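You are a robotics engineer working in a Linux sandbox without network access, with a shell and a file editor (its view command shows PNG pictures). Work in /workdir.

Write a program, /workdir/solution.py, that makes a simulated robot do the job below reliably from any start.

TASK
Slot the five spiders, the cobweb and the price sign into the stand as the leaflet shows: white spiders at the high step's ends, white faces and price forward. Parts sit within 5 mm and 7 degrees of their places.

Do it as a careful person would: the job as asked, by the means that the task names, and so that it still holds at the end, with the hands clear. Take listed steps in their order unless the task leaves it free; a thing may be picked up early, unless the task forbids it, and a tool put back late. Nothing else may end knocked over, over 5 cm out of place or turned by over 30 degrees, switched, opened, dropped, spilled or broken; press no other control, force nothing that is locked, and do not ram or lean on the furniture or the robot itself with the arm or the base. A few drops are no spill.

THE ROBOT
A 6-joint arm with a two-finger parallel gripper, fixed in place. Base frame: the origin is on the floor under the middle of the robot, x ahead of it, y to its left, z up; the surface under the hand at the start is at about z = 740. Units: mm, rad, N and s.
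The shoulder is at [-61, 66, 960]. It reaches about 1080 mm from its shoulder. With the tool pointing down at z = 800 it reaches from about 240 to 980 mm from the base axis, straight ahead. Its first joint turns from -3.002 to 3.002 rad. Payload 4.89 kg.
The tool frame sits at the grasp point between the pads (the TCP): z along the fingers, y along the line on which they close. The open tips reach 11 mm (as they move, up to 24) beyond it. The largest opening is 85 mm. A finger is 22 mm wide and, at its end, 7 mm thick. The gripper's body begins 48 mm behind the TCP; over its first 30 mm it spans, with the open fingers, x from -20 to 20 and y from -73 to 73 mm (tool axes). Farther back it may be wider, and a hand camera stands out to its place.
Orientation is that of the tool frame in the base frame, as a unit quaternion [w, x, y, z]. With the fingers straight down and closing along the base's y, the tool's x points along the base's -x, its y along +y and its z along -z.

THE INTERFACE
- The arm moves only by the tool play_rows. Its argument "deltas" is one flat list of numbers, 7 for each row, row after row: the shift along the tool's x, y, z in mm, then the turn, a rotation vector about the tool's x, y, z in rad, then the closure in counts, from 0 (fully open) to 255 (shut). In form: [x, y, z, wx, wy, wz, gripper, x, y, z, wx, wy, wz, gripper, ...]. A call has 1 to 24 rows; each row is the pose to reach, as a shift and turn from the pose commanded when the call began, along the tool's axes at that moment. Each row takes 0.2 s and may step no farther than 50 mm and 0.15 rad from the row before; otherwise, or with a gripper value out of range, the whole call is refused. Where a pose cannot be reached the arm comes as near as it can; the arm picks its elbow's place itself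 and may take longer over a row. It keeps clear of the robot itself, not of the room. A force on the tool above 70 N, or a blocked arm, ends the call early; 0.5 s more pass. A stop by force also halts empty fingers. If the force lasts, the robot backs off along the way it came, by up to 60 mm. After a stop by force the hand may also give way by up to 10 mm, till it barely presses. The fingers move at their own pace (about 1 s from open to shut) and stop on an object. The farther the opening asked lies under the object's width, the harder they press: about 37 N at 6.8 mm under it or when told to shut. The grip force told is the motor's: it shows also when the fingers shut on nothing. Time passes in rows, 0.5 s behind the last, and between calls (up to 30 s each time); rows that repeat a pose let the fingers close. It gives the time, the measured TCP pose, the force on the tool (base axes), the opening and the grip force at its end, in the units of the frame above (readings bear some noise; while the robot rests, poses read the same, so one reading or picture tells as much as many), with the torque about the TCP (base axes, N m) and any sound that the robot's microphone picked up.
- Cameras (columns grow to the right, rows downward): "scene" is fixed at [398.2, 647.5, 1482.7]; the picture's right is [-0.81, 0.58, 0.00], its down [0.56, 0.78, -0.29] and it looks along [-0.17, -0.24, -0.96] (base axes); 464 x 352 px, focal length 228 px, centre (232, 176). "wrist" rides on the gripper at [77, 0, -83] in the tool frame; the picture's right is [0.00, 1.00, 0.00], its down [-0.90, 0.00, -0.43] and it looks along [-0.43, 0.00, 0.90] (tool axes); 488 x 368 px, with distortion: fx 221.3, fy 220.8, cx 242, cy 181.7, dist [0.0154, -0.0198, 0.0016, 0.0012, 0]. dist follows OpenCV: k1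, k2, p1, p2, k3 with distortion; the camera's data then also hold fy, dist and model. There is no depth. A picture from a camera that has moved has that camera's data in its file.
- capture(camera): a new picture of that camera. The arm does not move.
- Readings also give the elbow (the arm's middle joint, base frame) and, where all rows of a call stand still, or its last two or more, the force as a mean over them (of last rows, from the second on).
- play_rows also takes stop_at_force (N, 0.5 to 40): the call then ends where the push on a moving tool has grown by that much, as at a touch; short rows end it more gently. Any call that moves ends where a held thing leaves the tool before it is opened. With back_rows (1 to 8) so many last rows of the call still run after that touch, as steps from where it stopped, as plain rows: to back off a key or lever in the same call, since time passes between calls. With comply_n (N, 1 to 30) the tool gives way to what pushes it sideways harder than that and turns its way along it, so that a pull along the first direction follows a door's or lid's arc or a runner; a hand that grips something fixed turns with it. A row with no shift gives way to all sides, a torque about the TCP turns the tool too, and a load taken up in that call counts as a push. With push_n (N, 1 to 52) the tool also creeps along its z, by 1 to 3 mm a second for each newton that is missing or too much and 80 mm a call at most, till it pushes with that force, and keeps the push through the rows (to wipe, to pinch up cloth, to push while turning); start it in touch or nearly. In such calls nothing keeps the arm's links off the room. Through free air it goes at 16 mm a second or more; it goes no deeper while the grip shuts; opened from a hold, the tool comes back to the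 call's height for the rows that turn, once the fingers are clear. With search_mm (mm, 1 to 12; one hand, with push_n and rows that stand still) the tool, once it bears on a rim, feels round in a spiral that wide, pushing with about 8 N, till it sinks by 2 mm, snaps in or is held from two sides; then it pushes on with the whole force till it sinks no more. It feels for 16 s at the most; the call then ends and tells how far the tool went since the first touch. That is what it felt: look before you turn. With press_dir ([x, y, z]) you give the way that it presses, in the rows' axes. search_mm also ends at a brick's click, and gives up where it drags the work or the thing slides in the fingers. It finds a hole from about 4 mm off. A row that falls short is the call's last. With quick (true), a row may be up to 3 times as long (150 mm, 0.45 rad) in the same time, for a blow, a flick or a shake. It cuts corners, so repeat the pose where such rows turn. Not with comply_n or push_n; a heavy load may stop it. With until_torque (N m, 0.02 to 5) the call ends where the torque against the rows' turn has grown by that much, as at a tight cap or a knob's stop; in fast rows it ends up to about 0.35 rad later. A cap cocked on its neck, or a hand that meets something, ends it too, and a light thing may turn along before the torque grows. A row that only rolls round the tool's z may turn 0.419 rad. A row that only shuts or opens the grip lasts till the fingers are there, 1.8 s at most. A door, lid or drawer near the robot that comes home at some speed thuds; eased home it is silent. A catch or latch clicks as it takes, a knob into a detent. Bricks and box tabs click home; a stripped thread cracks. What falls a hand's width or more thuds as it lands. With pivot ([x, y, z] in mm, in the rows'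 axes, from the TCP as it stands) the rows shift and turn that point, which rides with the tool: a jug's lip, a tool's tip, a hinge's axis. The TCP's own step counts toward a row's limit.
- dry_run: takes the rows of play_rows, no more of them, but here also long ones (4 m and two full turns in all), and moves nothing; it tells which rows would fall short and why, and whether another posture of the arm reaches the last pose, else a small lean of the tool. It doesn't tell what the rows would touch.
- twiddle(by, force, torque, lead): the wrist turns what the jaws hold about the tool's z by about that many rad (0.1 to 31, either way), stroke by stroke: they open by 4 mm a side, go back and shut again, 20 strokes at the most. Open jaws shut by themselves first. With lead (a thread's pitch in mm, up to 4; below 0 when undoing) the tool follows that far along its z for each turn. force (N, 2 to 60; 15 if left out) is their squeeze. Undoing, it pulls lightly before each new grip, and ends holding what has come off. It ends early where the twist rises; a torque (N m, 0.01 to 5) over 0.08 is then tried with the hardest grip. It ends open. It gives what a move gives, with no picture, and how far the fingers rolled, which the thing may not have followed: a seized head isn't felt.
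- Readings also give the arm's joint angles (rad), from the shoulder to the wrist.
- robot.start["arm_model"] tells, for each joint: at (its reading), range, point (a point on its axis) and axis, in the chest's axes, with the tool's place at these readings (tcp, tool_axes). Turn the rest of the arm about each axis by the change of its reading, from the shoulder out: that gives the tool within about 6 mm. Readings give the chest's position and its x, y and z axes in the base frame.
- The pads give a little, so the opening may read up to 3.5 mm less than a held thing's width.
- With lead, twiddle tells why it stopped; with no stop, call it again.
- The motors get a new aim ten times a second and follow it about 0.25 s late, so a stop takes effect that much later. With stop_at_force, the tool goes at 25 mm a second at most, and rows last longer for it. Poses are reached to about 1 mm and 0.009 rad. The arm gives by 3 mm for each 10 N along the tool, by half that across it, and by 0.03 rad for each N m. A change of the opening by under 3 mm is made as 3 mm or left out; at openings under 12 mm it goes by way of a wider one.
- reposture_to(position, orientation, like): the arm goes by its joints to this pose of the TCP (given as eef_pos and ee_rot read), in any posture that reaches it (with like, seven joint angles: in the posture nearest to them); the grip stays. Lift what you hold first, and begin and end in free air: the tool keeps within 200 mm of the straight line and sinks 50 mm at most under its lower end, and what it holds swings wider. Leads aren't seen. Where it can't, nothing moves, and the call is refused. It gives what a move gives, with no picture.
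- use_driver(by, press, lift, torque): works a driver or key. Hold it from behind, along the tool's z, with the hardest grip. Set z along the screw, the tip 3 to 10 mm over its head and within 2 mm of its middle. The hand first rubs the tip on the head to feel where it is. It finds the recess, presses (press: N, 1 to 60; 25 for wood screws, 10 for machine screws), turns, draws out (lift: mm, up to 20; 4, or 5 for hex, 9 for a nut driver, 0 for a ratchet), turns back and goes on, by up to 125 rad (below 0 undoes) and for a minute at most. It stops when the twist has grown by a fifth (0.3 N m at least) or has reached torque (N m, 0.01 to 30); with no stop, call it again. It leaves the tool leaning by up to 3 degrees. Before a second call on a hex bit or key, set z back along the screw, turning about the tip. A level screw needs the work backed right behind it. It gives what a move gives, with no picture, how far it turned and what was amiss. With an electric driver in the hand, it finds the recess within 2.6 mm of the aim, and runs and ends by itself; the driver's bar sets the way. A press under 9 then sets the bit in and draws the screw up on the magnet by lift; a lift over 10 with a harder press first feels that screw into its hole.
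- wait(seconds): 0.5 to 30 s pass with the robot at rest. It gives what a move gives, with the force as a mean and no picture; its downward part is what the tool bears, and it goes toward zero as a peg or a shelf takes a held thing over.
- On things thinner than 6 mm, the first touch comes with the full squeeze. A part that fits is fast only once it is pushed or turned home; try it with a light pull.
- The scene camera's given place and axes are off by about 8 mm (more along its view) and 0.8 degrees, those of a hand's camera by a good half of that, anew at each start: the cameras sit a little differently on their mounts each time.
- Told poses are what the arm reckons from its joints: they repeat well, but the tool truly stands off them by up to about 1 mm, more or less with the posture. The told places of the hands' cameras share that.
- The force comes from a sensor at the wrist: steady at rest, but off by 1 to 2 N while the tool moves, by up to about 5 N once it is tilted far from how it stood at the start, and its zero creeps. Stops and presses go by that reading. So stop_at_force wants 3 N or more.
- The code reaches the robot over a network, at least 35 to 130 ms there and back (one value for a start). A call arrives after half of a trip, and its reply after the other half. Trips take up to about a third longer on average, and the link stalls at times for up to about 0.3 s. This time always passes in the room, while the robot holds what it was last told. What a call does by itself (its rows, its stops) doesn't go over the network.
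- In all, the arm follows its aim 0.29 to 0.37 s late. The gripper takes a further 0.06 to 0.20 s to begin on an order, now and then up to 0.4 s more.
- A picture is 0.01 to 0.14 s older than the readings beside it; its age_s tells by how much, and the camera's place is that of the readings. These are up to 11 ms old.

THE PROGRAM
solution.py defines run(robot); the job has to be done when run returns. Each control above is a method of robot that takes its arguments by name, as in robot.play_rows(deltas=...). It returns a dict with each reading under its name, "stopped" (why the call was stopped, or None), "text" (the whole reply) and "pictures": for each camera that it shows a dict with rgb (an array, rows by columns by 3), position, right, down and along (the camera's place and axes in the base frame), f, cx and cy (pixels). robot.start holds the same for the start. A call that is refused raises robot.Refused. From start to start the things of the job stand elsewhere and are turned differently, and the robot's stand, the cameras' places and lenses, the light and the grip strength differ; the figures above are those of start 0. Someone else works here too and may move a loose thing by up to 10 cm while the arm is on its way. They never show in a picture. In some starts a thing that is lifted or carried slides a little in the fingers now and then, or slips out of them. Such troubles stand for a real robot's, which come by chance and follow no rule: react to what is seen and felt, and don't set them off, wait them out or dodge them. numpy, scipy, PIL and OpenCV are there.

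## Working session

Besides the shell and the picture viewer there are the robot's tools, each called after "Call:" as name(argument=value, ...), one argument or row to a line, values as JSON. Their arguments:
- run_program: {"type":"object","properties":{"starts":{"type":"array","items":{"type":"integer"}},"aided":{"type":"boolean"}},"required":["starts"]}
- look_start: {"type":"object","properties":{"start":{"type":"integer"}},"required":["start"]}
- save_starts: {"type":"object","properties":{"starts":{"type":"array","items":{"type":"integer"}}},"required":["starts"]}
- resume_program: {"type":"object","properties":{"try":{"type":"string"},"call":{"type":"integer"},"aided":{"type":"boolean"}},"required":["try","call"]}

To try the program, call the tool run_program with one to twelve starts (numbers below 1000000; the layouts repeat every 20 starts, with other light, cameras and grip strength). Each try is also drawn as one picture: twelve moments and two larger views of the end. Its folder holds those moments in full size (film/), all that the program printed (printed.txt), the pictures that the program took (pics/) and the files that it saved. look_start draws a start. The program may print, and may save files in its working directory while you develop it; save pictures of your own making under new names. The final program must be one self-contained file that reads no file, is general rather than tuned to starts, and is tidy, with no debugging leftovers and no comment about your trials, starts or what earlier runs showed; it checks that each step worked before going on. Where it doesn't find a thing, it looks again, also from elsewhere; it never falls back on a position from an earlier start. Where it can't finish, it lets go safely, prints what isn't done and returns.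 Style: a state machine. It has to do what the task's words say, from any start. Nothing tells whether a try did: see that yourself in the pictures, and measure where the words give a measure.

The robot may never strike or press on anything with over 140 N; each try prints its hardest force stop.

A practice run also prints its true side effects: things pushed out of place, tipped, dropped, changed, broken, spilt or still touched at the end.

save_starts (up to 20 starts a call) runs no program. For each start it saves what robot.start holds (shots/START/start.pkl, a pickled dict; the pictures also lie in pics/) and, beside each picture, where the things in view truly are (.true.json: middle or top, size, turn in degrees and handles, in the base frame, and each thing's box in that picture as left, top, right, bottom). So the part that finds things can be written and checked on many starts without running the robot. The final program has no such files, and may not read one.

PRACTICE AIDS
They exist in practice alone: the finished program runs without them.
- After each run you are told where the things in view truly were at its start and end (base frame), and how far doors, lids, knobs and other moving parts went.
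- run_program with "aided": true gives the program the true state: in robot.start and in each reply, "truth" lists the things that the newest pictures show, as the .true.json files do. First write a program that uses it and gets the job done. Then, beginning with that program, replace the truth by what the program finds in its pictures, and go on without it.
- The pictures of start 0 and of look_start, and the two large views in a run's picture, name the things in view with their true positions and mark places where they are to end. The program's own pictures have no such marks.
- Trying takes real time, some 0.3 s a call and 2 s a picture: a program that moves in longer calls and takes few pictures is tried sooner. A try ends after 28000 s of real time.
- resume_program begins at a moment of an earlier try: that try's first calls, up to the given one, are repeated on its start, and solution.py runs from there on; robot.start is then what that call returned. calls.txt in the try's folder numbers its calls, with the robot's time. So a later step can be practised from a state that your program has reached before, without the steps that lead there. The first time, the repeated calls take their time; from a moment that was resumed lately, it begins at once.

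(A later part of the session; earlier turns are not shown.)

```bash
cd /workdir/dev; cat a_base.py b_arm.py
```

```text
"""Slots five spiders, a cobweb and a price sign into a stepped stand, in the leaflet's order.

Lengths are in mm, angles in rad, poses are 4x4 matrices in the base frame. The stand and the
cut-outs share one convention: x to the right seen from the front, y to the back, z up.
"""
from collections import Counter
from contextlib import suppress
from functools import lru_cache
from itertools import chain, islice, product
from operator import itemgetter

import cv2
import numpy as np
from scipy.ndimage import grey_closing, map_coordinates, maximum_filter1d, uniform_filter, uniform_filter1d
from scipy.optimize import least_squares, minimize
from scipy.spatial.distance import cdist
from scipy.spatial.transform import Rotation
from scipy.stats import siegelslopes

# ---------------------------------------------------------------- geometry

X, Y, Z = np.eye(3)
inv = np.linalg.inv
rad = np.radians
RANK = itemgetter(0)


def shift(x=0.0, y=0.0, z=0.0):
    pose = np.eye(4)
    pose[:3, 3] = x, y, z
    return pose


def turn(vector):
    pose = np.eye(4)
    pose[:3, :3] = cv2.Rodrigues(np.array(vector, float))[0]
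    return pose


def upright(x, y, z, yaw):
    return shift(x, y, z) @ turn(Z * yaw)


def apply(pose, points):
    return np.asarray(points, float) @ pose[:3, :3].T + pose[:3, 3]


def gap(points, others):
    """How near two sets of points come, seen from above."""
    return cdist(points[:, :2], others[:, :2]).min()


def yaw_of(pose):
    return np.arctan2(-pose[0, 1], pose[1, 1])


def wrap(angle):
    return (angle + np.pi) % (2 * np.pi) - np.pi


def attitude(yaw, tilt=0.0, lean=0.0):
    """The tool pointing down, then tilted in the plane of its pads and leant across it."""
    return turn(Z * yaw) @ turn(X * lean) @ turn(Y * (np.pi - tilt))


def angles_of(pose):
    yaw, lean = yaw_of(pose), np.arcsin(pose[2, 1])
    along = attitude(yaw, 0, lean)[:3, :3].T @ pose[:3, 2]
    return np.array([yaw, np.arctan2(-along[0], along[2]), lean])


# ---------------------------------------------------------------- the arm

TABLE = 740.0
TIPS = 24.0                         # shut finger tips beyond the TCP
SHOULDER = np.array([60.0, 0.0, 960.0])     # on the first joint's axis
UPPER_ARM, FOREARM = 425.0, 392.0
ARM_FOLDED, ARM_LENGTH = 165.0, 805.0
WRIST_BACK, WRIST_ASIDE, WRIST_AHEAD = 242.0, 134.0, 100.0
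CAMERA = shift(77, 0, -83) @ turn(Y * -0.4446) @ turn(Z * np.pi / 2)
OPEN, AJAR, FREE, LOOSE, SHUT = 0, 180, 215, 238, 255
HAND = np.array([                   # boxes round the hand in the tool frame: middle, half size
    [0, 0, 5, 11, 20, 19], [0, 0, -30, 20, 55, 18], [0, 0, -65, 20, 70, 20],
    [0, 0, -114, 40, 45, 36], [70, 0, -85, 38, 18, 25], [0, 0, -225, 55, 55, 80]], float)
SLIM_HAND = np.vstack([[[0, 0, TIPS - (near + far) / 2, 11 if far < 50 else 20, half, (far - near) / 2]
                        for near, far, half in ((0, 18, 12), (18, 38, 19), (38, 49, 34), (49, 62, 46), (62, 76, 57))],
                       [0, 0, -70, 20, 67, 18], HAND[3:]])
WIDE_HAND = np.vstack([[0, 0, -8, 11, 48, 10], [0, 0, -35, 15, 70, 17], [0, 0, -65, 20, 73, 20], HAND[3:]])


class Trouble(Exception):
    """A step could not be done. The text says why."""


class Dropped(Trouble):
    """The fingers lost what they held."""


def jaws_for(opening):
    return round(SHUT - 3 * opening)


def tips_at(opening):
    """How far the finger tips reach beyond the TCP at an opening."""
    return np.sqrt(57.5 ** 2 - (opening / 2 - 5.7) ** 2) - 33


def polar(position):
    x, y = position[:2] - SHOULDER[:2]
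    return np.hypot(x, y), np.arctan2(y, x)


def heading(pose):
    """The first joint's angle at a tool pose."""
    radius, bearing = polar(apply(pose, -Z * WRIST_BACK))
    return bearing - np.arcsin(min(1.0, WRIST_ASIDE / radius))


def wrist_roll(pose):
    """The last joint's angle at a tool pose. It cannot pass through half a turn."""
    across = turn(Z * heading(pose))[:3, 1]
    return np.arctan2(across @ pose[:3, 0], across @ pose[:3, 1])


def stretch(pose):
    """From the shoulder to the fourth joint at a tool pose: how far out, and how far up."""
    outward, across = turn(Z * heading(pose))[:3, :2].T
    ahead = np.cross(pose[:3, 2], across)
    joint = apply(pose, -Z * WRIST_BACK) - WRIST_AHEAD * ahead / np.linalg.norm(ahead) - SHOULDER
    return joint @ outward, joint[2]


def arm_clearance(pose, points):
    """How near the forearm and the wrist come to any of the points, at a tool pose."""
    outward, across = turn(Z * heading(pose))[:3, :2].T
    out, up = stretch(pose)
    span = min(np.hypot(out, up), ARM_LENGTH)
    rise = np.arctan2(up, out) + np.arccos(min(1, (UPPER_ARM ** 2 + span ** 2 - FOREARM ** 2) / (2 * UPPER_ARM * span)))
    elbow, fourth = SHOULDER + np.dot([UPPER_ARM * np.array([np.cos(rise), np.sin(rise)]), [out, up]], [outward, Z])
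    middles = np.vstack([np.linspace(fourth, elbow, 10), fourth + across * WRIST_ASIDE, apply(pose, -Z * WRIST_BACK)])
    return (cdist(middles, points).min(1) - ([66] + [48] * 11)).min()


def within_reach(pose):
    """The pose, drawn toward the base as far as the stretched arm needs it."""
    out, up = stretch(pose)
    return shift(*turn(Z * heading(pose))[:3, 0] * min(0, np.sqrt(ARM_LENGTH ** 2 - up ** 2) - out)) @ pose


def leeway(pose):
    """Roughly how far the tool can go from a pose before a joint is at its end."""
    span = np.hypot(*stretch(pose))
    return min(span - ARM_FOLDED, ARM_LENGTH + 8 - span, 100 * (2.97 - abs(wrist_roll(pose))))


def line(start, goal, step, bow=0.0, hump=0.0):
    """Poses from start to goal, turning the way round that the wrist allows.

    The way is straight, or bowed away from the base and humped upward by so much.
    """
    first, last = (np.r_[pose[:3, 3], angles_of(pose)] for pose in (start, goal))
    for values, pose in ((first, start), (last, goal)):
        values[3] = heading(pose) + wrap(values[3] - heading(pose))
    change = last - first
    length = np.linalg.norm(change[:3]) + 3 * (abs(bow) + hump)
    count = int(max(length / step, np.abs(change[3:]).sum() / 0.12)) + 1
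    detour = apply(turn(Z * polar(first + change / 2)[1]), [bow, 0, hump])
    poses = []
    for share in np.arange(1, count + 1) / count:
        values = first + change * share
        poses.append(shift(*values[:3] + detour * np.sin(np.pi * share)) @ attitude(*values[3:]))
    return poses


def clearance(pose, boxes, points):
    """How near boxes that ride with the tool come to any of the points."""
    beyond = np.abs(apply(inv(pose), points)[:, None] - boxes[:, :3]) - boxes[:, 3:]
    return np.linalg.norm(np.maximum(beyond, 0), axis=2).min()


def lowest(pose, boxes):
    """How far down boxes that ride with the tool reach."""
    return (apply(pose, boxes[:, :3])[:, 2] - boxes[:, 3:] @ np.abs(pose[2, :3])).min()


def looking(eye, target, yaw):
    """The tool pose that puts the hand camera at eye, facing target."""
    along = (target - eye) / np.linalg.norm(target - eye)
    right = turn(Z * yaw)[:3, 1]
    right = right - along * (right @ along)
    right /= np.linalg.norm(right)
    camera = shift(*eye)
    camera[:3, :3] = np.column_stack([right, np.cross(along, right), along])
    return camera @ inv(CAMERA)


class Arm:
    def __init__(self, robot):
        self.robot = robot
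        self.reading = robot.start
        self.jaws, self.shut = OPEN, False

    @property
    def pose(self):
        w, x, y, z = self.reading["ee_rot"]
        return shift(*self.reading["eef_pos"]) @ turn(Rotation.from_quat([x, y, z, w]).as_rotvec())

    @property
    def force(self):
        return np.array(self.reading["wrist_force"])

    @property
    def holding(self):
        return self.jaws == SHUT and self.reading["finger_gap"] > 1.2

    def rows(self, poses):
        back, rows, before = inv(self.pose), [], np.zeros(3)
        for pose in poses:
            step = back @ pose
            vector = Rotation.from_matrix(step[:3, :3]).as_rotvec()
            if np.linalg.norm(vector - before) > np.pi:     # past half a turn: go on the same way round
                vector *= 1 - 2 * np.pi / np.linalg.norm(vector)
            rows += [*step[:3, 3], *vector, self.jaws]
            before = vector
        return [float(value) for value in rows]

    def can_follow(self, path):
        sparse = [path[i] for i in np.unique(np.linspace(0, len(path) - 1, 24).astype(int))]
        try:
            reply = self.robot.dry_run(deltas=self.rows(sparse))
            if reply.get("would fall short"): trace('  dry', reply['text'].replace('\n', ' | ')[17:120], sparse[-1][:3, 3].round())  #D
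            return not reply.get("would fall short")
        except self.robot.Refused:
            trace('  dry refused')  #D
            return False

    def follow(self, path, stop_at=None, **options):
        """Goes through these poses. Tells whether a touch of stop_at newtons ended it early."""
        if stop_at:
            options["stop_at_force"] = stop_at
        held = self.holding and self.shut
        self.shut = self.jaws == SHUT
        for part in np.array_split(path, -(-len(path) // 24)):
            try:
                self.reading = self.robot.play_rows(deltas=self.rows(part), **options)
            except self.robot.Refused as refusal:
                raise Trouble(f"a move was refused: {refusal}")
            stopped = self.reading["stopped"]
            if (held and not self.holding) or "left the tool" in (stopped or ""):
                raise Dropped("it slipped out of the fingers")
            if stopped and stop_at and "as was asked" in stopped:
                return True
            if stopped or "out of reach" in self.reading["text"]:
                trace('  !!', self.reading['text'].replace('\n', ' | '))  #D
                raise Trouble(stopped or "the arm fell short")
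        return False

    def move(self, goal, step=40.0, stop_at=None):
        return self.follow(line(self.pose, goal, step), stop_at)

    def rise(self, height, step=40.0):
        self.move(shift(z=height) @ self.pose, step)

    def set_jaws(self, jaws):
        self.jaws = jaws
        self.follow([self.pose])

    def load(self):
        """The upward force on the tool at rest, and the torque about the vertical."""
        self.follow([self.pose] * 3)
        return np.array([self.force[2], self.reading["torque"][2]])

    def picture(self):
        self.follow([self.pose])
        return self.robot.capture(camera="wrist")["pictures"]["wrist"]
```

```bash
cd /workdir/dev; sed -n 1,480p f_job.py
```

```text
# ---------------------------------------------------------------- the job

# The leaflet's steps: which cut-out goes into which slot.
LEAFLET = (("cobweb", 0), ("brown spider", 1), ("white spider", 2), ("white spider", 3),
           ("brown spider", 4), ("brown spider", 5), ("price sign", 6))
CARRY_TIPS = {"cobweb": 98.0, "brown spider": 24.0, "white spider": 24.0, "price sign": 15.0}
ALIKE_BEHIND = ("cobweb", "brown spider")      # these look the same from both sides
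LOW_REST = -59.0        # far enough forward on the low step for the hand to clear the high row
CLUTTER = 115.0         # whatever crosses the table keeps this high above it
PATIENCE = 3            # setbacks with one cut-out, before giving up
SLIDE = 60.0            # how far a cut-out can slide down and still be in the fingers


def grip_at(x, z, side, tilt=0.0):
    """The tool in a cut-out's frame, its tips at x, z. The camera is on side +1 or -1 of x."""
    return shift(x, 0, z) @ attitude(np.pi * (side > 0), -tilt) @ shift(z=-TIPS)


def ways_in(kind, slot):
    """The ways to take a cut-out to a slot: carrying grip, places to set it down, last grip.

    It is carried deep in the fingers. Where the hand would then meet what is already in the
    stand, it is stood on a step and taken anew: from the side in front of the cobweb, higher up
    in the low row.
    """
    x, y, z = SLOTS[slot]
    for side in (1, -1):
        carry = grip_at(0, CARRY_TIPS[kind], side)
        beside, low = (x, y - 12, z), (x, LOW_REST, STEPS[0][2])
        if slot == 1:
            for first, (out, up, tilt) in product(((-side * 95, y - 12, z), low), ((35, 30, 60), (45, 32, 45))):
                yield carry, [first, beside], grip_at(-side * out, up, side, rad(tilt))
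        elif z < STEPS[1][2]:
            yield carry, [low], grip_at(-27 * np.sign(x), 47 if kind == "price sign" else 56, side)
        else:
            yield carry, [beside], carry


def pinches(shape):
    """The ways to take a lying cut-out by its edges, with the lower corner of each finger.

    The tool is tilted from the cut-out's top toward its foot. The camera is on the foot's side,
    or below zero on the top's.
    """
    width, z = shape.waist
    return [shift(0, 1.5, z) @ attitude(np.sign(tilt) * np.pi / 2, rad(tilt))
            @ shift(11 * np.sign(tilt) * (1 if abs(tilt) < 90 else -1), 0, -tips_at(width))
            for tilt in shape.tilts]


class Part:
    def __init__(self, kind, pose, score=1.0):
        self.kind, self.pose, self.score = kind, pose, score
        self.shape = SHAPES[kind]
        self.left_at = None     # where it lies, if it fell and was left for later

    def stands_by(self, pose):
        return np.linalg.norm((self.pose - pose)[:2, 3]) < 170


class Job:
    """A state machine: each state is a method that gives the next state."""

    def __init__(self, robot):
        self.robot, self.arm = robot, Arm(robot)
        self.mount, self.stand, self.table = np.eye(4), None, TABLE
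        self.loose = []         # cut-outs seen standing on the table
        self.waiting = []       # fallen ones that are left for later
        self.placed = {}        # slot number: kind
        self.cloth = np.zeros((1, 3))
        self.part = self.slot = None
        self.grip = self.carry_grip = self.next_grip = self.last_grip = None
        self.no_load = None     # what the wrist felt just before it took hold
        self.rests = []         # where the held cut-out is set down on its way to the slot
        self.stage = 0          # which of these is next
        self.rails = []         # where cut-outs stood and none stands now
        self.upset = False      # whether the cut-out has been dropped, or was not as it seemed
        self.fallen = None      # the pose of one that fell, with the face that shows as its front
        self.face_shows = True  # whether that is its true front
        self.tried = []         # the pinches that did not catch it
        self.visits, self.setbacks = Counter(), 0

    def run(self):
        state = self.find_stand
        state = _T.get('state') or state  #D
        while state:
            try:
                snap(self, state)  #D
                state = state()
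            except Dropped as trouble:
                print(f"{state.__name__}: {trouble}")
                trace('DROP', self.part.kind, state.__name__, self.arm.reading['clock'], 'moved', (self.arm.pose @ inv(self.grip) - self.part.pose)[:3, 3])  #D
                state = self.note_drop
            except Trouble as trouble:
                print(f"{state.__name__}: {trouble}")
                trace('TROUBLE', state.__name__, trouble)  #D
                self.setbacks += 1
                state = self.back_off if self.setbacks <= PATIENCE else self.give_up
        for kind, slot in self.todo():
            print(f"Not done: no {kind} is in slot {slot + 1}.")

    def todo(self):
        return [(kind, slot) for kind, slot in LEAFLET if slot not in self.placed]

    def count(self, what):
        """Counts one more try at something, for this slot."""
        self.visits[what, self.slot] += 1
        return self.visits[what, self.slot]

    def limit(self, what, most):
        if self.count(what) > most:
            raise Trouble(f"too many tries to {what}")

    # ------------------------------------------------------------ getting about

    def look(self):
        view = View(self.arm.picture(), self.mount)
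        keep(self, view)  #D
        return view

    def seat_of(self, slot):
        return self.stand @ shift(*SLOTS[slot] - Z * SLOT_DEPTH)

    def placed_rims(self):
        return [apply(self.seat_of(slot), SHAPES[kind].rim(15)) for slot, kind in self.placed.items()]

    def obstacles(self):
        """Points on the shirts, the cut-outs and the stand, and points on the leaflet's side of the stand."""
        known, beyond = [self.cloth], np.zeros((1, 3))
        known += [apply(part.pose, part.shape.rim(15)) for part in self.loose]
        known += [apply(part.left_at, part.shape.rim(15)) for part in self.waiting]
        if self.stand is not None:
            known += [apply(self.stand, step_points(0, 25)), *self.placed_rims()]
            outward = upright(*self.stand[:3, 3], polar(self.stand[:3, 3])[1])
            depth = max(260, 160 + apply(inv(outward) @ self.stand, step_points(0, 2))[:, 0].max())
            sheet = [[depth - 0.4 * abs(y) - 0.36 * (270 - z), y, z]
                     for y in range(-240, 241, 30) for z in range(120, 271, 30)]
            roof = list(product(depth + np.arange(0, 301, 50), range(-350, 351, 50), [270]))
            beyond = apply(outward, sheet + roof)
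        return np.vstack(known), beyond

    def boxes(self):
        """Boxes round the hand and what it holds, with room for that to slide."""
        hand = HAND if self.fallen is None else WIDE_HAND
        if not self.arm.holding:
            return hand
        rim = apply(inv(self.grip), np.vstack([self.part.shape.rim(15), [[0, 0, -SLIDE * 0.7]]]))
        return np.vstack([hand, np.r_[(rim.max(0) + rim.min(0)) / 2, np.ptp(rim, axis=0) / 2]])

    def route(self, goal):
        """A way up, over and down to goal that is clear and in reach; None if there is none."""
        if not ARM_FOLDED - 15 < np.hypot(*stretch(goal)) < ARM_LENGTH + 8:
            return None
        known, beyond = self.obstacles()
        if self.fallen is not None and not self.arm.holding:
            known = np.vstack([known, apply(self.fallen, self.part.shape.rim(15))])
        boxes, start = self.boxes(), self.arm.pose
        step = 12 if self.arm.holding else 40

        def room(pose):
            return min(clearance(pose, boxes, known), arm_clearance(pose, known))

        def cleared(pose):
            pose = shift(z=max(0, TABLE + CLUTTER - lowest(pose, boxes))) @ pose
            while room(pose) < 20:
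                pose = shift(z=10) @ pose
            return pose

        first, last = cleared(start), cleared(goal)

        def over(lift, bow, hump, step):
            high, far = shift(z=lift) @ first, shift(z=lift) @ last
            path = line(first, high, step) + line(high, far, max(step, 20), bow, hump) + line(far, last, step)
            return [within_reach(pose) for pose in path]

        swings = []
        for lift, bow, hump in product((0, 50, 110), (0, 70, -70, -150), (0, 40, 90)):
            swing = over(lift, bow, hump, 40)
            if all(room(pose) > 15 for pose in swing[::-1]):
                nearness = sum(max(0, 30 - clearance(pose, boxes, beyond)) for pose in swing)
                swings.append((1.5 * lift + abs(bow) + hump + 3 * nearness, lift, bow, hump))
        for _, *swing in sorted(swings)[:8]:
            path = line(start, first, step) + over(*swing, step) + line(last, goal, step if self.fallen is None else 12)
            path = [within_reach(pose) for pose in path[:-1]] + [goal]
            if self.arm.can_follow(path):
                return path
        return None

    def travel(self, *goals):
        """Goes to the first of these poses that can be reached. Tells whether there was one."""
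        for goal in goals:
            path = self.route(goal)
            if path:
                self.arm.follow(path)
                return True
        trace('  no route', [g[:3, 3] for g in goals])  #D
        return False

    def view_of(self, target, yaw, back, height):
        """Looks at a point from so far back and above. None if the arm cannot get there."""
        eyes = [apply(upright(*target, yaw), [-back * share, 0, height - lower])
                for share, lower in ((1, 0), (0.6, 30), (1.4, 30), (0.2, 60))]
        tools, beyond = [looking(eye, target, yaw) for eye in eyes], self.obstacles()[1]
        return self.look() if self.travel(*(tool for tool in tools if clearance(tool, HAND, beyond) > 12)) else None

    # ------------------------------------------------------------ states: finding things

    def find_stand(self):
        self.limit("find the stand", 3)
        scene = View(self.robot.capture(camera="scene")["pictures"]["scene"])
        here = polar(self.arm.pose[:3, 3])[1]
        places = [apply(upright(*SHOULDER[:2], TABLE, here + aside), X * 600) for aside in (0, -0.6, 0.6, -1.2, 1.2)]
        hint = spot_stand(scene)
        if hint is not None:
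            places.insert(0, hint)
        for place in places:
            view = self.view_of(place, polar(place)[1], 90, 400)
            stand = view and guess_stand(view, self.table)
            if stand is not None:
                self.stand = stand
                return self.carry if self.arm.holding else self.calibrate_camera
        raise Trouble("the stand was not found")

    def calibrate_camera(self):
        ahead, views = polar(self.stand[:3, 3])[1] - 0.25, []
        end = 130 * np.sign(self.stand[:3, 0] @ turn(Z * ahead)[:3, 1])
        for yaw, back, aside, along in ((-2.4, 0, 0, -end), (-0.8, 100, 0, end), (0, 40, 60, 0),
                                        (0.8, 20, -60, -end), (2.4, 100, 0, end)):
            target = apply(self.stand, [along, 0, 70])
            eyes = [apply(upright(*target, ahead + yaw), [-back - more, aside, 220]) for more in (0, 50, -50, 100)]
            if self.travel(*(looking(eye, target, ahead + yaw) for eye in eyes)):
                views.append(self.look())
        result = views and calibrate(views, self.stand)
        if not result:
            return self.find_stand
        self.mount, self.stand = result
        self.table = self.stand[2, 3]
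        return self.survey

    def lacking(self):
        """The kinds of which fewer have been seen than are still to be placed."""
        wanted, seen = [kind for kind, _ in self.todo()], [part.kind for part in self.loose + self.waiting]
        return [kind for kind in SHAPES if seen.count(kind) < wanted.count(kind)]

    def note_parts(self, view, middle, reach):
        """Adds the cut-outs seen round middle. Of two in one place the likelier stays."""
        middle = np.r_[middle[:2], self.table + RAIL_FLOOR]
        kinds = sorted({kind for kind, _ in self.todo()})
        seen = [Part(kind, pose, score) for score, kind, pose in find_parts(view, middle, reach, kinds)]
        parts, self.loose = self.loose + seen, []
        for part in sorted(parts, key=lambda part: -part.score - 0.2 * (part.kind == "white spider")):
            x, y, _ = np.abs(apply(inv(self.stand), part.pose[:3, 3]))
            apart = all(np.linalg.norm((part.pose - other.pose)[:2, 3]) > 35 for other in self.loose)
            if apart and (x > HALF_LENGTH + 20 or y > 90):
                self.loose.append(part)
        trace('  parts', [(p.kind[:3], p.pose[:2, 3].round(), round(np.degrees(yaw_of(p.pose))), round(p.score, 2)) for p in self.loose])  #D

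    def survey(self):
        self.limit("find the cut-outs", 3)
        self.arm.jaws = OPEN
        bearing = polar(self.stand[:3, 3])[1]
        outward = upright(*self.stand[:3, 3], bearing)
        for out, aside in ((-60, -320), (80, 320), (60, -320), (-20, 320), (-100, -200), (100, 450),
                           (-100, -450), (0, 200), (-200, 300), (-200, -300), (200, -300), (200, 300)):
            if not self.lacking():
                break
            place = apply(outward, [out, aside, 0])
            view = self.view_of(apply(outward, [out + 40, aside, 0]), bearing - 0.15, 200, 380)
            if view:
                self.note_parts(view, place, 190)
                self.cloth = max(self.cloth, spot_cloth(view, self.table), key=len)
        return self.search if self.fallen is not None and self.part.kind in self.lacking() else self.choose

    def next_step(self):
        """The leaflet's next kind and slot, and the cut-outs for it.

        What stands in the way of a fallen one goes first, once the two slots that need the most room are done.
        """
        in_way = [part for part in self.loose if any(part.stands_by(other.left_at) for other in self.waiting)]
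        for kind, slot in self.todo():
            first, spare, fallen = ([part for part in group if part.kind == kind]
                                    for group in (in_way, self.loose, self.waiting))
            if not in_way:
                return kind, slot, spare or fallen
            if first or (spare and slot < 2):
                return kind, slot, first or spare
        return kind, slot, []

    def choose(self):
        """Picks the next step, a cut-out for it and a way to hold that."""
        if not self.todo():
            return self.finish
        if self.slot in self.placed:
            self.upset, self.setbacks = False, 0
        self.fallen = None
        kind, self.slot, parts = self.next_step()
        if not parts:
            return self.survey
        seat = self.seat_of(self.slot)
        around = np.vstack([self.obstacles()[1]] + [apply(part.pose, part.shape.rim(15)) for part in self.loose])

        def cost(option):
            part, (carry, rests, last) = option
            tools = self.stand @ shift(*rests[0]) @ last, seat @ last
            rolls = [wrist_roll(pose) for pose in (part.pose @ carry, seat @ carry, *tools)]
            folded = max(0, *(330 - polar(apply(tool, -Z * WRIST_BACK))[0] for tool in tools))
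            crowded = max(0, *(40 - clearance(tool, HAND, around) for tool in tools))
            camera_out = abs(apply(shift(*SLOTS[self.slot]) @ last, CAMERA[:3, 3])[0]) > 170
            return (np.linalg.norm((part.pose - seat)[:2, 3]) / 300 + abs(rolls[1] - rolls[0]) / 3
                    + 10 * max(0, np.abs(rolls).max() - 2.7) + folded / 30 + crowded / 10 + camera_out
                    + (rests[-1][2] - rests[0][2]) / 25 - 2 * part.score)

        for part, (carry, rests, last) in sorted(product(parts, ways_in(kind, self.slot)), key=cost):
            if all(self.route(pose) for pose in (part.pose @ carry, self.stand @ shift(*rests[0]) @ last, seat @ last)):
                self.part, self.rests = part, rests
                self.grip, self.carry_grip, self.last_grip = carry, carry, last
                trace('  chose', kind, part.pose[:2, 3], np.array(rests[0]), apply(last, Z * TIPS), np.degrees(angles_of(last)), 'roll', np.array([wrist_roll(p) for p in (part.pose @ carry, seat @ carry, seat @ last)]))  #D
                if part not in self.waiting:
                    return self.sight
                self.waiting.remove(part)
                self.upset, self.fallen = True, part.left_at
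                return self.search
        raise Trouble(f"the arm cannot take a {kind} to its slot")

    # ------------------------------------------------------------ states: fetching

    def sight(self):
        """Looks at the cut-out from close by, just before taking it."""
        self.limit("take the cut-out", 6)
        part = self.part
        self.arm.jaws = AJAR
        height = max(125 - CARRY_TIPS[part.kind], 82)
        if not self.travel(*(part.pose @ shift(0, -front, height) @ self.grip for front in (85, 110, 60))):
            raise Trouble(f"the {part.kind} is out of reach")
        view = self.look()
        pose, score = refit_part([view], part.kind, part.pose, (0, 1, 3, 5))
        trace('  sight', round(score, 2), six(inv(part.pose) @ pose), truth(self, part.kind, pose))  #D
        if score < SURE[part.kind] or not right_colour([view], part.kind, pose):
            return self.doubt
        part.pose = upright(*pose[:3, 3], rail_yaw(view, pose) if part.shape is SIGN else yaw_of(pose))
        return self.grasp

    def take_hold(self, pose):
        """Shuts the fingers on the cut-out standing at pose, and notes how it then lies in them."""
        self.arm.set_jaws(SHUT)
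        grip = inv(pose) @ self.arm.pose
        yaw, tilt, _ = angles_of(grip)
        x, _, z = apply(grip, Z * TIPS)
        self.grip = shift(x, 0, z) @ attitude(np.pi * round(yaw / np.pi), tilt) @ shift(z=-TIPS)
        trace('  hold', self.arm.reading['finger_gap'], self.arm.reading['gripper_force'], six(inv(self.grip) @ grip), self.arm.force @ pose[:3, :3])  #D
        return self.arm.holding

    def close_on(self, pose, goal):
        """Slides the fingers over the cut-out at pose and takes hold. Tells whether that worked."""
        blocked = self.arm.move(goal, 4, stop_at=5)
        self.no_load, self.stage = self.arm.load(), 0
        return not blocked and self.take_hold(pose)

    def grasp(self):
        arm, goal = self.arm, self.part.pose @ self.grip
        above = shift(z=arm.pose[2, 3] - goal[2, 3]) @ goal
        arm.move(above)
        if not self.close_on(self.part.pose, goal):
            trace('  GRASP FAILED', six(inv(goal) @ arm.pose), arm.force)  #D
            arm.set_jaws(AJAR)
            arm.move(above, 10)
            return self.doubt
        self.loose.remove(self.part)
        self.rails.append(self.part.pose)
        return self.draw_out

    def draw_out(self):
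        """Lifts the cut-out from its rails. If it binds and the board comes along, turns to free it."""
        self.limit("free the cut-out from its rails", 10)
        arm, low = self.arm, self.arm.pose
        arm.rise(12, 4)
        force, twist = arm.load() - self.no_load
        trace('  pull', round(force, 1), round(twist, 2))  #D
        if force > -2.4:
            return self.carry
        arm.move(low, 3, stop_at=8)
        arm.move(arm.pose @ turn(-Z * 0.014 * np.sign(twist)))
        return self.draw_out

    def carry(self):
        """Takes the cut-out to above the stand and makes sure where the slot is."""
        self.limit("find the slot", 8)
        x, y, _ = self.rests[self.stage]
        y = y + 47 if self.slot == 0 and 1 in self.placed else min(y, SLOTS[self.slot, 1] - 35)
        heights = (154, 134) if self.slot == 0 else (185, 150)
        if not self.travel(*(self.stand @ shift(x, y, up) @ self.grip for up in heights)):
            raise Trouble("the stand is out of reach")
        view = self.look()
        stand = fit_stand(view, self.stand, self.slot)
        trace('  stand', stand is not None and six(inv(self.stand) @ stand), [k for k, _ in match_slots(view, self.stand, 4)])  #D
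        if stand is None:
            return self.find_stand
        self.stand = stand
        self.arm.move(self.rest() @ shift(z=SLIDE + 5) @ self.grip, 12)
        return self.feel

    # ------------------------------------------------------------ states: slotting in

    def rest(self):
        return self.stand @ shift(*self.rests[self.stage])

    def foot(self, place):
        """Where the held cut-out's foot is reckoned to be, seen from a place."""
        return (inv(place) @ self.arm.pose @ inv(self.grip))[:3, 3]

    def hop(self, stage):
        """Takes the cut-out from where it is on the stand to just above another of its rests."""
        self.stage = stage
        above = self.rest() @ shift(z=6) @ self.grip
        higher = max(0, above[2, 3] - self.arm.pose[2, 3])
        self.arm.rise(1.5 * higher, 8)      # over a step, with room to slide
        self.arm.move(shift(z=self.arm.pose[2, 3] - above[2, 3]) @ above, 12)

    def touch_down(self, rest):
        """Lowers the foot onto a place. Gives how much sooner it touched than reckoned."""
        near = rest @ shift(z=min(4, self.foot(rest)[2])) @ self.grip
        path = line(self.arm.pose, near, 2.5) + line(near, rest @ shift(z=-8) @ self.grip, 1.0)
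        if not self.arm.follow(path, stop_at=3):
            raise Trouble("nothing was felt where the cut-out was to stand")
        early = self.foot(rest)[2]
        self.grip = shift(z=early) @ self.grip
        return early

    def look_along(self):
        """Looks down on the cut-out at its rest: how far it lies off, and whether the stand has moved."""
        view = self.look()
        stand = fit_stand(view, self.stand, self.slot)
        sure = len(match_slots(view, self.stand, 6)) > 1
        if sure and np.linalg.norm(apply(stand - self.stand, SLOTS[self.slot])) > 1.5:
            trace('  STAND MOVED', six(inv(self.stand) @ stand))  #D
            self.stand = stand
        held = view, self.part.shape, self.arm.pose @ inv(self.grip)
        return measure_held(*held, 22) or measure_held(*held, 34) or 0.0

    def feel(self, settled=False):
        """Stands the cut-out beside its slot, and finds out how it lies in the fingers."""
        self.limit("set the cut-out down", 16)
        early = self.touch_down(self.rest())
        tilted = abs(angles_of(self.grip)[1]) > 0.2
        along = 0.0 if tilted else self.look_along()
        trace('  feel early', early.round(2), 'band', round(along, 2) or None, 'tips', apply(self.grip, Z * TIPS), '' if tilted else truth(self, self.part.kind, self.arm.pose @ inv(self.grip)))  #D
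        self.grip = shift(-along) @ self.grip
        off = np.linalg.norm((self.grip - self.last_grip)[:3, 3]) > 3.5
        slid = abs(early) > 1.5 or (abs(along) > 1.5 and not settled) or (tilted and off)
        astray = off and self.last_grip is not self.carry_grip
        if slid and self.stage > 0:         # in front of the cobweb there is no room to take it from above
            return self.return_to_rest
        if slid or astray:
            self.next_grip = shift(z=14) @ self.carry_grip if slid else self.last_grip
            return self.regrip
        if self.stage == len(self.rests) - 1:
            return self.insert
        self.hop(self.stage + 1)
        return self.feel

    def regrip(self):
        """Lets the cut-out stand straight between loose fingers, and takes it anew."""
        arm, rest = self.arm, self.rest()
        x, y, _ = self.foot(rest)
        standing = rest @ shift(x, y)
        tips, goal = arm.pose @ shift(z=TIPS), standing @ self.next_grip @ shift(z=TIPS)
        higher = shift(z=np.clip(max(goal[2, 3], rest[2, 3] + 40) - tips[2, 3], 0, 16)) @ tips   # frees the palm
        arm.set_jaws(LOOSE)
        arm.follow([pose @ shift(z=-TIPS) for pose in line(tips, higher, 6) + line(higher, goal, 6)])
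        if not self.take_hold(standing):
            raise Dropped("it slipped out of the fingers")
        arm.rise(3)
        return self.feel_again

    def feel_again(self):
        return self.feel(settled=True)

    def probe(self, mouth, depth, hinge=np.inf):
        """Feels for a slot with light touches, each where the earlier ones make it likeliest.
```

```bash
cd /workdir/dev; sed -n 480,911p f_job.py
```

```text
        Pushes the cut-out home there, and tells whether it went in. One that can swing about a
        hinge at some height is swung across the slot, not shifted.
        """
        arm = self.arm
        x, y = np.meshgrid(*[np.arange(-6, 6.1, 0.2)] * 2, indexing="ij")
        spread = (x / 1.3) ** 2 + (y / (1 + 80 / hinge)) ** 2
        belief = np.exp(-spread / 0.8) + 0.02 * np.exp(-spread / 8)
        for _ in range(8):
            best = uniform_filter(belief, 8).argmax()
            aim = mouth @ shift(x.flat[best], y.flat[best]) @ turn(X * y.flat[best] / hinge)
            for _ in range(3):
                arm.move(aim @ shift(z=2.5) @ self.grip, 6)
                if np.abs(self.foot(aim)[:2]).max() < 0.45:
                    break
            free = arm.force
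            arm.move(aim @ shift(z=-4) @ self.grip, 1.0, stop_at=3)
            trace('  peck', apply(inv(mouth), aim[:3, 3])[:2], self.foot(mouth), (arm.force - free) @ mouth[:3, :3])  #D
            if self.foot(mouth)[2] < -0.5:
                arm.move(aim @ shift(z=-depth - 2) @ self.grip, 1.0, stop_at=7)
                trace('  push', self.foot(mouth), (arm.force - free) @ mouth[:3, :3])  #D
            foot = self.foot(mouth)
            if foot[2] < -5.5:
                return True
            miss = np.maximum(np.abs(x - foot[0]), np.abs(y - foot[1]))
            if foot[2] < -0.5:      # caught on the chamfer, which pushes toward the middle
                push = (arm.force - free) @ mouth[:3, :3]
                toward = ramp((x - foot[0]) * push[0] + (y - foot[1]) * push[1], -0.4, 0.4)
                belief *= 0.05 + ramp(miss, 2.2, 1.5) * ramp(miss, 0.2, 0.8) * toward
            else:
                belief *= 0.1 + ramp(miss, 0.7, 1.3)
            arm.rise(3 - foot[2])
            if foot[2] > 1:         # it has slid in the fingers
                break
        return False

    def insert(self):
        self.arm.rise(3)
        went_in = self.probe(self.stand @ shift(*SLOTS[self.slot]), SLOT_DEPTH)
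        return self.release if went_in else self.return_to_rest

    def return_to_rest(self):
        self.limit("slot the cut-out in", 3)
        self.hop(0)
        self.touch_down(self.rest())
        self.next_grip = shift(z=14) @ self.carry_grip
        return self.regrip

    def release(self):
        self.arm.set_jaws(AJAR if self.last_grip is self.carry_grip else FREE)
        self.placed[self.slot] = self.part.kind
        trace('  released F', self.arm.force @ self.stand[:3, :3])  #D
        self.arm.rise(self.part.shape.height + 15 - apply(self.grip, Z * TIPS)[2], 8)
        return self.check

    def views_of_seat(self):
        """Pictures of the slot's cut-out from the front, one from each place that can be reached."""
        seat, height = self.seat_of(self.slot), self.part.shape.height
        tips = max(height + 30, 185 - SLOTS[self.slot, 2])
        near, *far = [[seat @ shift(y=-front) @ grip_at(0, tips + higher, side) for side in (1, -1)]
                      for front, higher in ((70, 0), (110, -25), (130, 20))]
        near.sort(key=lambda pose: abs(wrist_roll(pose) - wrist_roll(self.arm.pose)))
        for places in (near, *far):
            if self.travel(*places):
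                yield self.look()
        for aside in (0, -0.6, 0.6):
            yield self.view_of(apply(seat, Z * height / 2), yaw_of(seat) + np.pi / 2 + aside, 130, 260)

    def is_seated(self, pose):
        off = inv(self.seat_of(self.slot)) @ pose
        return all(np.abs(off[:3, 3]) < (4, 5, 7.5)) and off.diagonal().min() > np.cos(rad(6))

    def check(self):
        """Looks whether the cut-out has stayed in its slot, if need be from several places."""
        seat, kind = self.seat_of(self.slot), self.part.kind
        self.arm.jaws = AJAR
        for view in filter(None, self.views_of_seat()):
            pose, score = refit_part([view], kind, seat, (0, 2, 3, 4))
            trace('  seated', self.slot, round(score, 2), six(inv(seat) @ pose), right_colour([view], kind, pose), truth(self, kind, seat))  #D
            if score > SURE[kind] and self.is_seated(pose):
                return self.choose
        del self.placed[self.slot]
        self.fallen = seat
        return self.size_up

    def finish(self):
        self.arm.rise(40)
        print("All seven cut-outs are in their slots.")
        trace('END', [(k, truth(self, kind, self.seat_of(k), True)) for k, kind in self.placed.items()])  #D

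    # ------------------------------------------------------------ states: setbacks

    def views_round(self, place, height):
        """Pictures of a place from above, from three sides."""
        views = [self.view_of(place, polar(place)[1] + yaw, 0.35 * height, height) for yaw in (-0.2, -2.2, 1.9)]
        return list(filter(None, views))

    def views_across(self, place, yaw):
        """Slanting pictures of both faces of what stands at a place, turned by yaw."""
        views = [self.view_of(place, yaw + aside, 210, 290) for aside in (1.1, 2.0, -2.0, -1.1)]
        return list(filter(None, views))

    def doubt(self):
        """A cut-out is not as it seemed. Its board may have been moved, or else it lies or leans."""
        part, self.fallen = self.part, self.part.pose
        if self.upset:
            self.loose.remove(part)
            return self.size_up
        self.upset = True
        self.loose = [other for other in self.loose if np.linalg.norm((other.pose - part.pose)[:2, 3]) > 200]
        return self.survey

    def note_drop(self):
        """Notes where the cut-out was let go of, and looks whether it fell back into its rails."""
        home, tips = self.part.pose, apply(self.arm.pose, Z * TIPS)
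        self.upset, self.fallen = True, upright(*tips[:2], self.table, yaw_of(self.arm.pose @ inv(self.grip)))
        self.arm.jaws = OPEN
        if np.linalg.norm(tips[:2] - home[:2, 3]) < 60:
            view = self.view_of(home[:3, 3], yaw_of(home) + np.pi / 2, 140, 330)
            if view:
                self.note_parts(view, home[:3, 3], 15)
        return self.search if self.part.kind in self.lacking() else self.choose

    def search(self):
        """Looks for a cut-out that lies or leans round where it was last known to be."""
        self.limit("find what was dropped", 12)
        kind, last = self.part.kind, apply(self.fallen, Z * self.part.shape.hub)
        lost = upright(*last[:2], self.table, polar(last)[1])
        self.arm.jaws = OPEN
        standing = [part.pose for part in self.loose] + [self.seat_of(slot) for slot in self.placed]
        places = apply(lost, [[0, 0, 0], [0, 0, 0], [-120, 0, 0], [0, 200, 0], [0, -200, 0], [150, 0, 0]])
        for number, place in enumerate(places):
            views = self.views_across(place, yaw_of(self.fallen)) if number == 1 else self.views_round(place, 330)
            score, pose = find_fallen(views, kind, place, 160, standing)
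            trace('  FELL', round(score, 2), pose is not None and (apply(pose, Z * self.part.shape.height / 2), np.degrees(np.arccos([-pose[2, 1], pose[2, 2]]))), [(t['centre'], t['yaw'], t['tilt']) for t in _T['truth'] or [] if _KIND.get(t['name']) == self.part.kind and t['tilt'] not in range(86, 95)], 'from', last)  #D
            if score > FOUND[kind]:
                self.fallen = pose
                return self.size_up
        raise Trouble(f"the dropped {kind} was not found")

    def room_for(self, tool, hand=WIDE_HAND):
        """How much room the hand and the arm have, coming straight down to a pose."""
        known, beyond = self.obstacles()
        return min(lowest(tool, hand[hand[:, 2] < -15]) - self.table - 6, clearance(tool, hand, beyond) + 2,
                   *(clearance(shift(z=height) @ tool, hand, known) for height in (0, 20, 50, 90)),
                   arm_clearance(tool, known), leeway(tool))

    def cramped(self, tool):
        """Whether the arm may brush against the leaflet at a pose."""
        return arm_clearance(tool, self.obstacles()[1]) < 10

    def fronts(self, pose):
        """A pose of the fallen cut-out, each way round that it may go into its slot."""
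        return [pose @ turn(Z * np.pi * back) for back in (False, True)
                if back != self.face_shows or self.part.kind in ALIKE_BEHIND]

    def face_grips(self, pose):
        """The ways with room to take a cut-out at pose by its faces: the grip, and how deep it goes."""
        shape, in_slot = self.part.shape, np.linalg.norm((pose - self.seat_of(self.slot))[:3, 3]) < 6
        top = shift(z=shape.crown - CARRY_TIPS[self.part.kind]) @ self.carry_grip
        grips = [(shape.alike[sector] @ shift(z=-depth) @ top, depth)
                 for sector, depth in product((0, 1, -1) if shape is COBWEB else [0], (42, 33, 25, 19, 15, 11))]
        for grip, depth in grips + [(self.last_grip, 40)]:
            tools = pose @ grip, pose @ grip @ shift(z=-depth - 20)
            as_slotted = in_slot and grip is self.last_grip and leeway(tools[0]) > 2
            if as_slotted or min(self.room_for(tool, SLIM_HAND) for tool in tools) > 2:
                yield grip, depth

    def holders(self, grip):
        """Where a pinched cut-out can be stood, best first: the mouth, and the rails if it is not a slot."""
        if self.part.shape is COBWEB or grip[2, 2] > -0.45:
            return iter(())
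        places = [(self.stand @ shift(*SLOTS[slot]), None) for kind, slot in self.todo()
                  if SHAPES[kind] is self.part.shape]
        places += [(rail @ shift(z=RAIL_DEPTH), rail) for rail in self.rails
                   if all(np.linalg.norm((rail - part.pose)[:3, 3]) > 30 for part in self.loose)]
        ranked = []
        for (place, rail), yaw in product(places, (0, np.pi)):
            mouth = place @ turn(Z * yaw)
            foot = mouth @ shift(z=-SLOT_DEPTH)
            room, done = self.room_for(foot @ grip), any(map(self.is_seated, self.fronts(foot)))
            if room > 4 and (done or rail is not None or any(any(self.face_grips(way)) for way in self.fronts(foot))):
                cost = 25 * self.cramped(foot @ grip) - min(room, 20) - 20 * done - 10 * (rail is None)
                ranked.append((cost, mouth, rail))
        trace('  holders', [(round(r[0]), r[2] is None) for r in sorted(ranked, key=RANK)[:5]])  #D
        return ((mouth, rail) for _, mouth, rail in sorted(ranked, key=RANK)
                if all(self.route(mouth @ shift(0, y, z) @ grip) for y, z in ((0, -SLOT_DEPTH), (-30, 60))))

    def lays(self, grip):
        """Where a pinched cut-out can be laid so as to take it better, best first.

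        The cobweb is leant on the high step, with its top jutting out. The others lie flat.
        """
        (front, back, height), shape = STEPS[1], self.part.shape
        if shape is COBWEB:
            leant = turn(X * rad(-54)) @ shift(0, -1.5, -height / np.cos(rad(54)))
            places = [upright(0, edge, height, yaw) @ leant for edge, yaw in ((front, 0), (back, np.pi))]
            hand, takes = SLIM_HAND, [grip_at(0, 150, side) for side in (1, -1)]
        else:
            flat = turn(X * rad(-90)) @ shift(0, -1.5, -shape.hub)
            places = [upright(0, y, 0, yaw) @ flat for y, yaw in product((-155, 155), rad(range(0, 360, 60)))]
            hand, takes = WIDE_HAND, [take for take in pinches(shape) if next(self.holders(take), None)]
        rails = np.array(self.rails + [part.pose for part in self.loose])[:, :3, 3]
        placed = np.vstack([np.zeros(3), *self.placed_rims()])
        options = []
        for x, place in product((0, -100, 100, -140, 140), places):
            pose = self.stand @ shift(x) @ place
            rim = apply(pose, shape.rim(8))
            aside = min(cdist(rim, rails).min() - 70, 3 * (gap(rim, placed) - 8))
            room = min(self.room_for(pose @ grip), aside, polar(apply(pose, Z * shape.hub))[0] - 300)
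            for take in takes if room > 1 else ():
                least = min(room, self.room_for(pose @ take @ shift(z=-30), hand))
                if least > 1:
                    options.append((25 * (self.cramped(pose @ grip) + self.cramped(pose @ take)) - least, pose, take))
        trace('  lays', sorted(round(o[0]) for o in options)[:4])  #D
        return (pose for _, pose, take in sorted(options, key=RANK)
                if self.route(pose @ grip) and self.route(pose @ take))

    def size_up(self):
        """Looks at a fallen cut-out from close by."""
        self.limit("pick the cut-out up", 12)
        kind, half = self.part.kind, self.part.shape.height / 2
        self.arm.jaws, up = OPEN, -self.fallen[:3, 1]
        middle = apply(self.fallen, Z * half) + 70 * (up - up[2] * Z)
        views = self.views_round(middle, 240) or self.views_round(middle, 330)
        pose, score = refit_fallen(views, kind, self.fallen) if views else (self.fallen, 0)
        trace('  close', round(score, 2), six(inv(self.fallen) @ pose), 'tilt', np.degrees(np.arccos([-pose[2, 1], pose[2, 2]])), 'middle', apply(pose, Z * half))  #D
        if score < FOUND[kind]:
            return self.search
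        self.fallen, self.face_shows = pose, right_colour(views, kind, pose)
        if any(map(self.is_seated, self.fronts(pose))):
            self.placed[self.slot] = kind
            return self.choose
        return self.take_by_faces

    def take_by_faces(self):
        """Takes a cut-out that stands or leans as it would from its rails, if its top is free."""
        arm = self.arm
        arm.jaws = jaws_for(10)
        ways = [(pose, *way) for pose in self.fronts(self.fallen) for way in self.face_grips(pose)]
        for pose, grip, depth in sorted(ways, key=lambda way: 100 * abs(way[1][0, 2]) - way[2]):
            goal, near = pose @ grip, pose @ grip @ shift(z=-depth - 20)
            if self.route(goal) and self.route(self.seat_of(self.slot) @ grip) and self.travel(near):
                break
        else:
            return self.pinch
        trace('  by faces', depth, np.degrees(angles_of(grip)))  #D
        if not self.close_on(pose, goal):
            trace('  TOP FAILED', six(inv(goal) @ arm.pose), arm.force)  #D
            arm.jaws = jaws_for(10)
            arm.move(near, 3)
            return self.size_up if self.count("take it by its faces") % 2 else self.pinch
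        self.fallen = None
        return self.draw_out

    def pinch(self):
        """Takes a fallen cut-out by its edges: if it can be, so that it can be stood up at once."""
        arm, pose, width = self.arm, self.fallen, self.part.shape.waist[0]
        arm.jaws = jaws_for(width + 7)
        if min(np.linalg.norm((pose - self.seat_of(slot))[:3, 3]) for slot in range(len(SLOTS))) < 12:
            raise Trouble(f"the {self.part.kind} is stuck askew in the stand")
        grips = pinches(self.part.shape)
        rooms = [self.room_for(pose @ grip) for grip in grips]
        trace('  rooms', np.round(rooms))  #D
        ways = [(self.tried.count(number), self.cramped(pose @ grips[number]), second, -min(room, 8), number)
                for (number, room), second in product(enumerate(rooms), (False, True)) if room > 1]
        for _, _, second, _, number in sorted(ways):
            grip = grips[number]
            if self.route(pose @ grip) and next((self.lays if second else self.holders)(grip), None) is not None:
                self.tried.append(number)
                if self.travel(pose @ shift(y=-22) @ grip):
                    break
        else:
            return self.put_off if any(part.stands_by(pose) for part in self.loose) else self.drag
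        short = tips_at(width) - tips_at(width + 7)
        arm.move(pose @ shift(y=-8) @ grip @ shift(z=short), 3, stop_at=5)
        arm.move(pose @ shift(y=0.8) @ grip @ shift(z=short), 0.7, stop_at=3)
        trace('  down', six(inv(pose) @ arm.pose @ shift(z=-short) @ inv(grip)), np.degrees(angles_of(grip)), arm.force)  #D
        arm.move(arm.pose @ shift(z=-short))
        arm.set_jaws(SHUT)
        self.grip = inv(pose) @ arm.pose
        trace('  pinched', arm.reading['finger_gap'], arm.reading['gripper_force'], arm.force)  #D
        self.look()  #D
        if abs(arm.reading["finger_gap"] - width + 1) > 6:
            self.let_go()
            arm.move(within_reach(shift(z=50) @ arm.pose), 6)
            return self.search
        arm.rise(15, 3)
        self.tried = []
        return self.lay_down if second else self.stand_up

    def drags(self):
        """The ways to draw the fallen cut-out toward free table, best first: the tool on it, and the shift."""
        pose, shape, face = self.fallen, self.part.shape, -self.fallen[:3, 1]
        rim, hub = apply(pose, shape.rim(6)), apply(pose, Z * shape.hub)
        rails = [apply(rail, np.outer(range(-40, 41, 10), X) + Z * RAIL_DEPTH) for rail in self.rails]
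        things = np.vstack([self.obstacles()[0], *rails])
        higher = things[things[:, 2] > rim[:, 2].min() + 4]
        options = []
        for bearing, length in product(rad(range(0, 360, 15)), (50, 90, 130, 180)):
            way = turn(Z * bearing)[:3, 0]
            end = hub + way * length
            gaps = np.array([gap(rim + way * step, higher) for step in range(5, length, 5)])
            astray = max(0, 300 - polar(end)[0]) + max(0, np.linalg.norm(end - self.stand[:3, 3]) - 280) / 3
            ease = max(self.room_for(shift(*way * length) @ pose @ grip) for grip in pinches(shape))
            room = min(gap(rim + way * length, things), 40) + 4 * np.clip(ease, 0, 15) - astray
            options.append((np.maximum(8 - gaps, 0).sum() - room - 60 * way @ face + 0.15 * length, way, length))
        for _, way, length in sorted(options, key=RANK)[:12]:
            ahead = way - face * (way @ face)
            spot = hub + 12 * ahead + 1.5 * face if face[2] > 0.6 else rim[rim[:, 2].argmax()]
            tools = [shift(*spot) @ turn(np.cross(Z, way) * lean) @ attitude(yaw) @ shift(z=-TIPS)
                     for lean, yaw in product((0, 0.35), rad(range(0, 360, 30)))]
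            rooms = [min(self.room_for(shift(*way * step + Z * 6) @ tool, SLIM_HAND)
                         for step in np.linspace(0, length, 5)) for tool in tools]
            trace('  drags', round(_), way, length, round(max(rooms)))  #D
            for number in np.argsort(-np.minimum(rooms, 25), kind="stable")[:3]:
                if rooms[number] > 1.5:
                    yield tools[number], way * length

    def drag(self):
        """Draws a cut-out that the open hand cannot get at into the open, under the shut finger tips."""
        self.limit("get at the fallen cut-out", 4)
        arm = self.arm
        arm.set_jaws(SHUT)
        for tool, way in self.drags():
            if self.route(shift(*way) @ tool) and self.travel(shift(z=25) @ tool):
                break
        else:
            raise Trouble(f"the hand cannot get at the fallen {self.part.kind}")
        if arm.move(shift(z=-8) @ tool, 2, stop_at=3):
            trace('  on it', six(inv(tool) @ arm.pose), arm.force)  #D
            for _ in range(3):
                arm.follow(line(arm.pose, shift(*way / 3) @ arm.pose, 2.5), push_n=4)
                trace('  dragged', (arm.pose - tool)[:3, 3], arm.force)  #D
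            self.fallen = shift(*way) @ self.fallen
        arm.rise(40, 8)
        return self.search

    def put_off(self):
        """Leaves a fallen cut-out till those that stand in the way have been taken."""
        self.part.left_at = self.fallen
        self.waiting.append(self.part)
        return self.choose

    def let_go(self):
        self.arm.set_jaws(jaws_for(min(self.arm.reading["finger_gap"] + 7, 85)))

    def lay_down(self):
        """Lays a pinched cut-out where it can be taken in a better way."""
        arm, pose = self.arm, next(self.lays(self.grip), None)
        if pose is None or not self.travel(shift(z=25) @ pose @ self.grip):
            raise Trouble(f"there is nowhere to lay the {self.part.kind}")
        self.look()  #D
        arm.move(shift(z=-3) @ pose @ self.grip, 1.5, stop_at=3)
        trace('  propped', six(inv(pose) @ arm.pose @ inv(self.grip)), arm.force, truth(self, self.part.kind, shift(z=25) @ pose))  #D
        self.let_go()
        self.fallen = pose
        arm.move(arm.pose @ shift(z=-60), 6)
        return self.search

    def stand_up(self):
        """Turns a pinched cut-out upright and stands it in its slot, or else in another or in empty rails."""
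        self.limit("stand the cut-out up", 10)
        arm, part, hinge = self.arm, self.part, self.part.shape.waist[1]
        mouth, rail = next(self.holders(self.grip), (None, None))
        if mouth is None or not self.travel(mouth @ shift(0, -6, 45) @ self.grip):
            raise Trouble(f"there is nowhere to stand the {part.kind}")
        view = self.look()
        pose, score = refit_part([view], part.kind, arm.pose @ inv(self.grip), (0, 2, 4), hinge)
        trace('  in hand', rail is None, round(score, 2), six(self.grip @ inv(arm.pose) @ pose), truth(self, part.kind, pose), arm.reading['finger_gap'])  #D
        if score > SURE[part.kind] - 0.1:
            self.grip = inv(pose) @ arm.pose
        self.face_shows = right_colour([view], part.kind, pose)
        depth, sunk, askew = SLOT_DEPTH, 0, np.eye(4)
        if rail is not None:
            corner = shift(part.shape.outline[0, 0])
            depth, sunk, askew = RAIL_DEPTH, RAIL_DEPTH, corner @ turn(Y * 0.12) @ inv(corner)     # corner first
            mouth = fit_groove(view, mouth)
            if mouth is None:
                self.rails = [other for other in self.rails if other is not rail]
                return self.stand_up
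        arm.move(mouth @ shift(0, -12, 8 - sunk) @ self.grip, 6)
        self.touch_down(mouth @ shift(0, -12, -sunk))
        arm.rise(3 + sunk, 4)
        if not self.probe(mouth @ askew, depth, hinge):
            arm.rise(15, 6)
            return self.stand_up
        arm.move(arm.pose @ inv(askew @ self.grip) @ self.grip, 2, stop_at=8)
        trace('  stood', six(inv(mouth) @ arm.pose @ inv(self.grip)), arm.force)  #D
        self.let_go()
        self.fallen = mouth @ shift(z=-depth)
        for step, way in ((4, [0, -15, 6]), (12, [0, -15, 60])):
            arm.move(shift(*mouth[:3, :3] @ way) @ arm.pose, step)
        if rail is not None:
            part.pose = self.fronts(self.fallen)[0]
            self.loose.append(part)
            return self.choose
        if not any(map(self.is_seated, self.fronts(self.fallen))):      # the wrong slot, or back to front
            return self.take_by_faces
        self.placed[self.slot], self.fallen = part.kind, None
        return self.check

    def back_off(self):
        """Lifts the hand clear and takes the step up again."""
        self.visits.clear()
        if self.arm.jaws == LOOSE:
            self.arm.set_jaws(SHUT)
        path = line(self.arm.pose, within_reach(shift(z=25) @ self.arm.pose), 6)
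        if self.arm.can_follow(path):
            self.arm.follow(path)
        if self.arm.holding:
            return self.carry if self.fallen is None else self.lay_down
        self.loose = []
        return self.find_stand if self.slot is None else self.survey

    def give_up(self):
        """Sets down what is held: where it was taken from, or else where it is."""
        arm = self.arm
        if not arm.holding:
            return None
        home = self.part.pose if self.fallen is None else self.fallen
        with suppress(Trouble):
            self.travel(shift(z=SLIDE) @ home @ self.grip)
        with suppress(Trouble):
            arm.move(shift(z=self.table - arm.pose[2, 3]) @ arm.pose, 2.5, stop_at=4)
        with suppress(Trouble):
            self.let_go()
            arm.rise(100, 8)


def run(robot):
    Job(robot).run()
```

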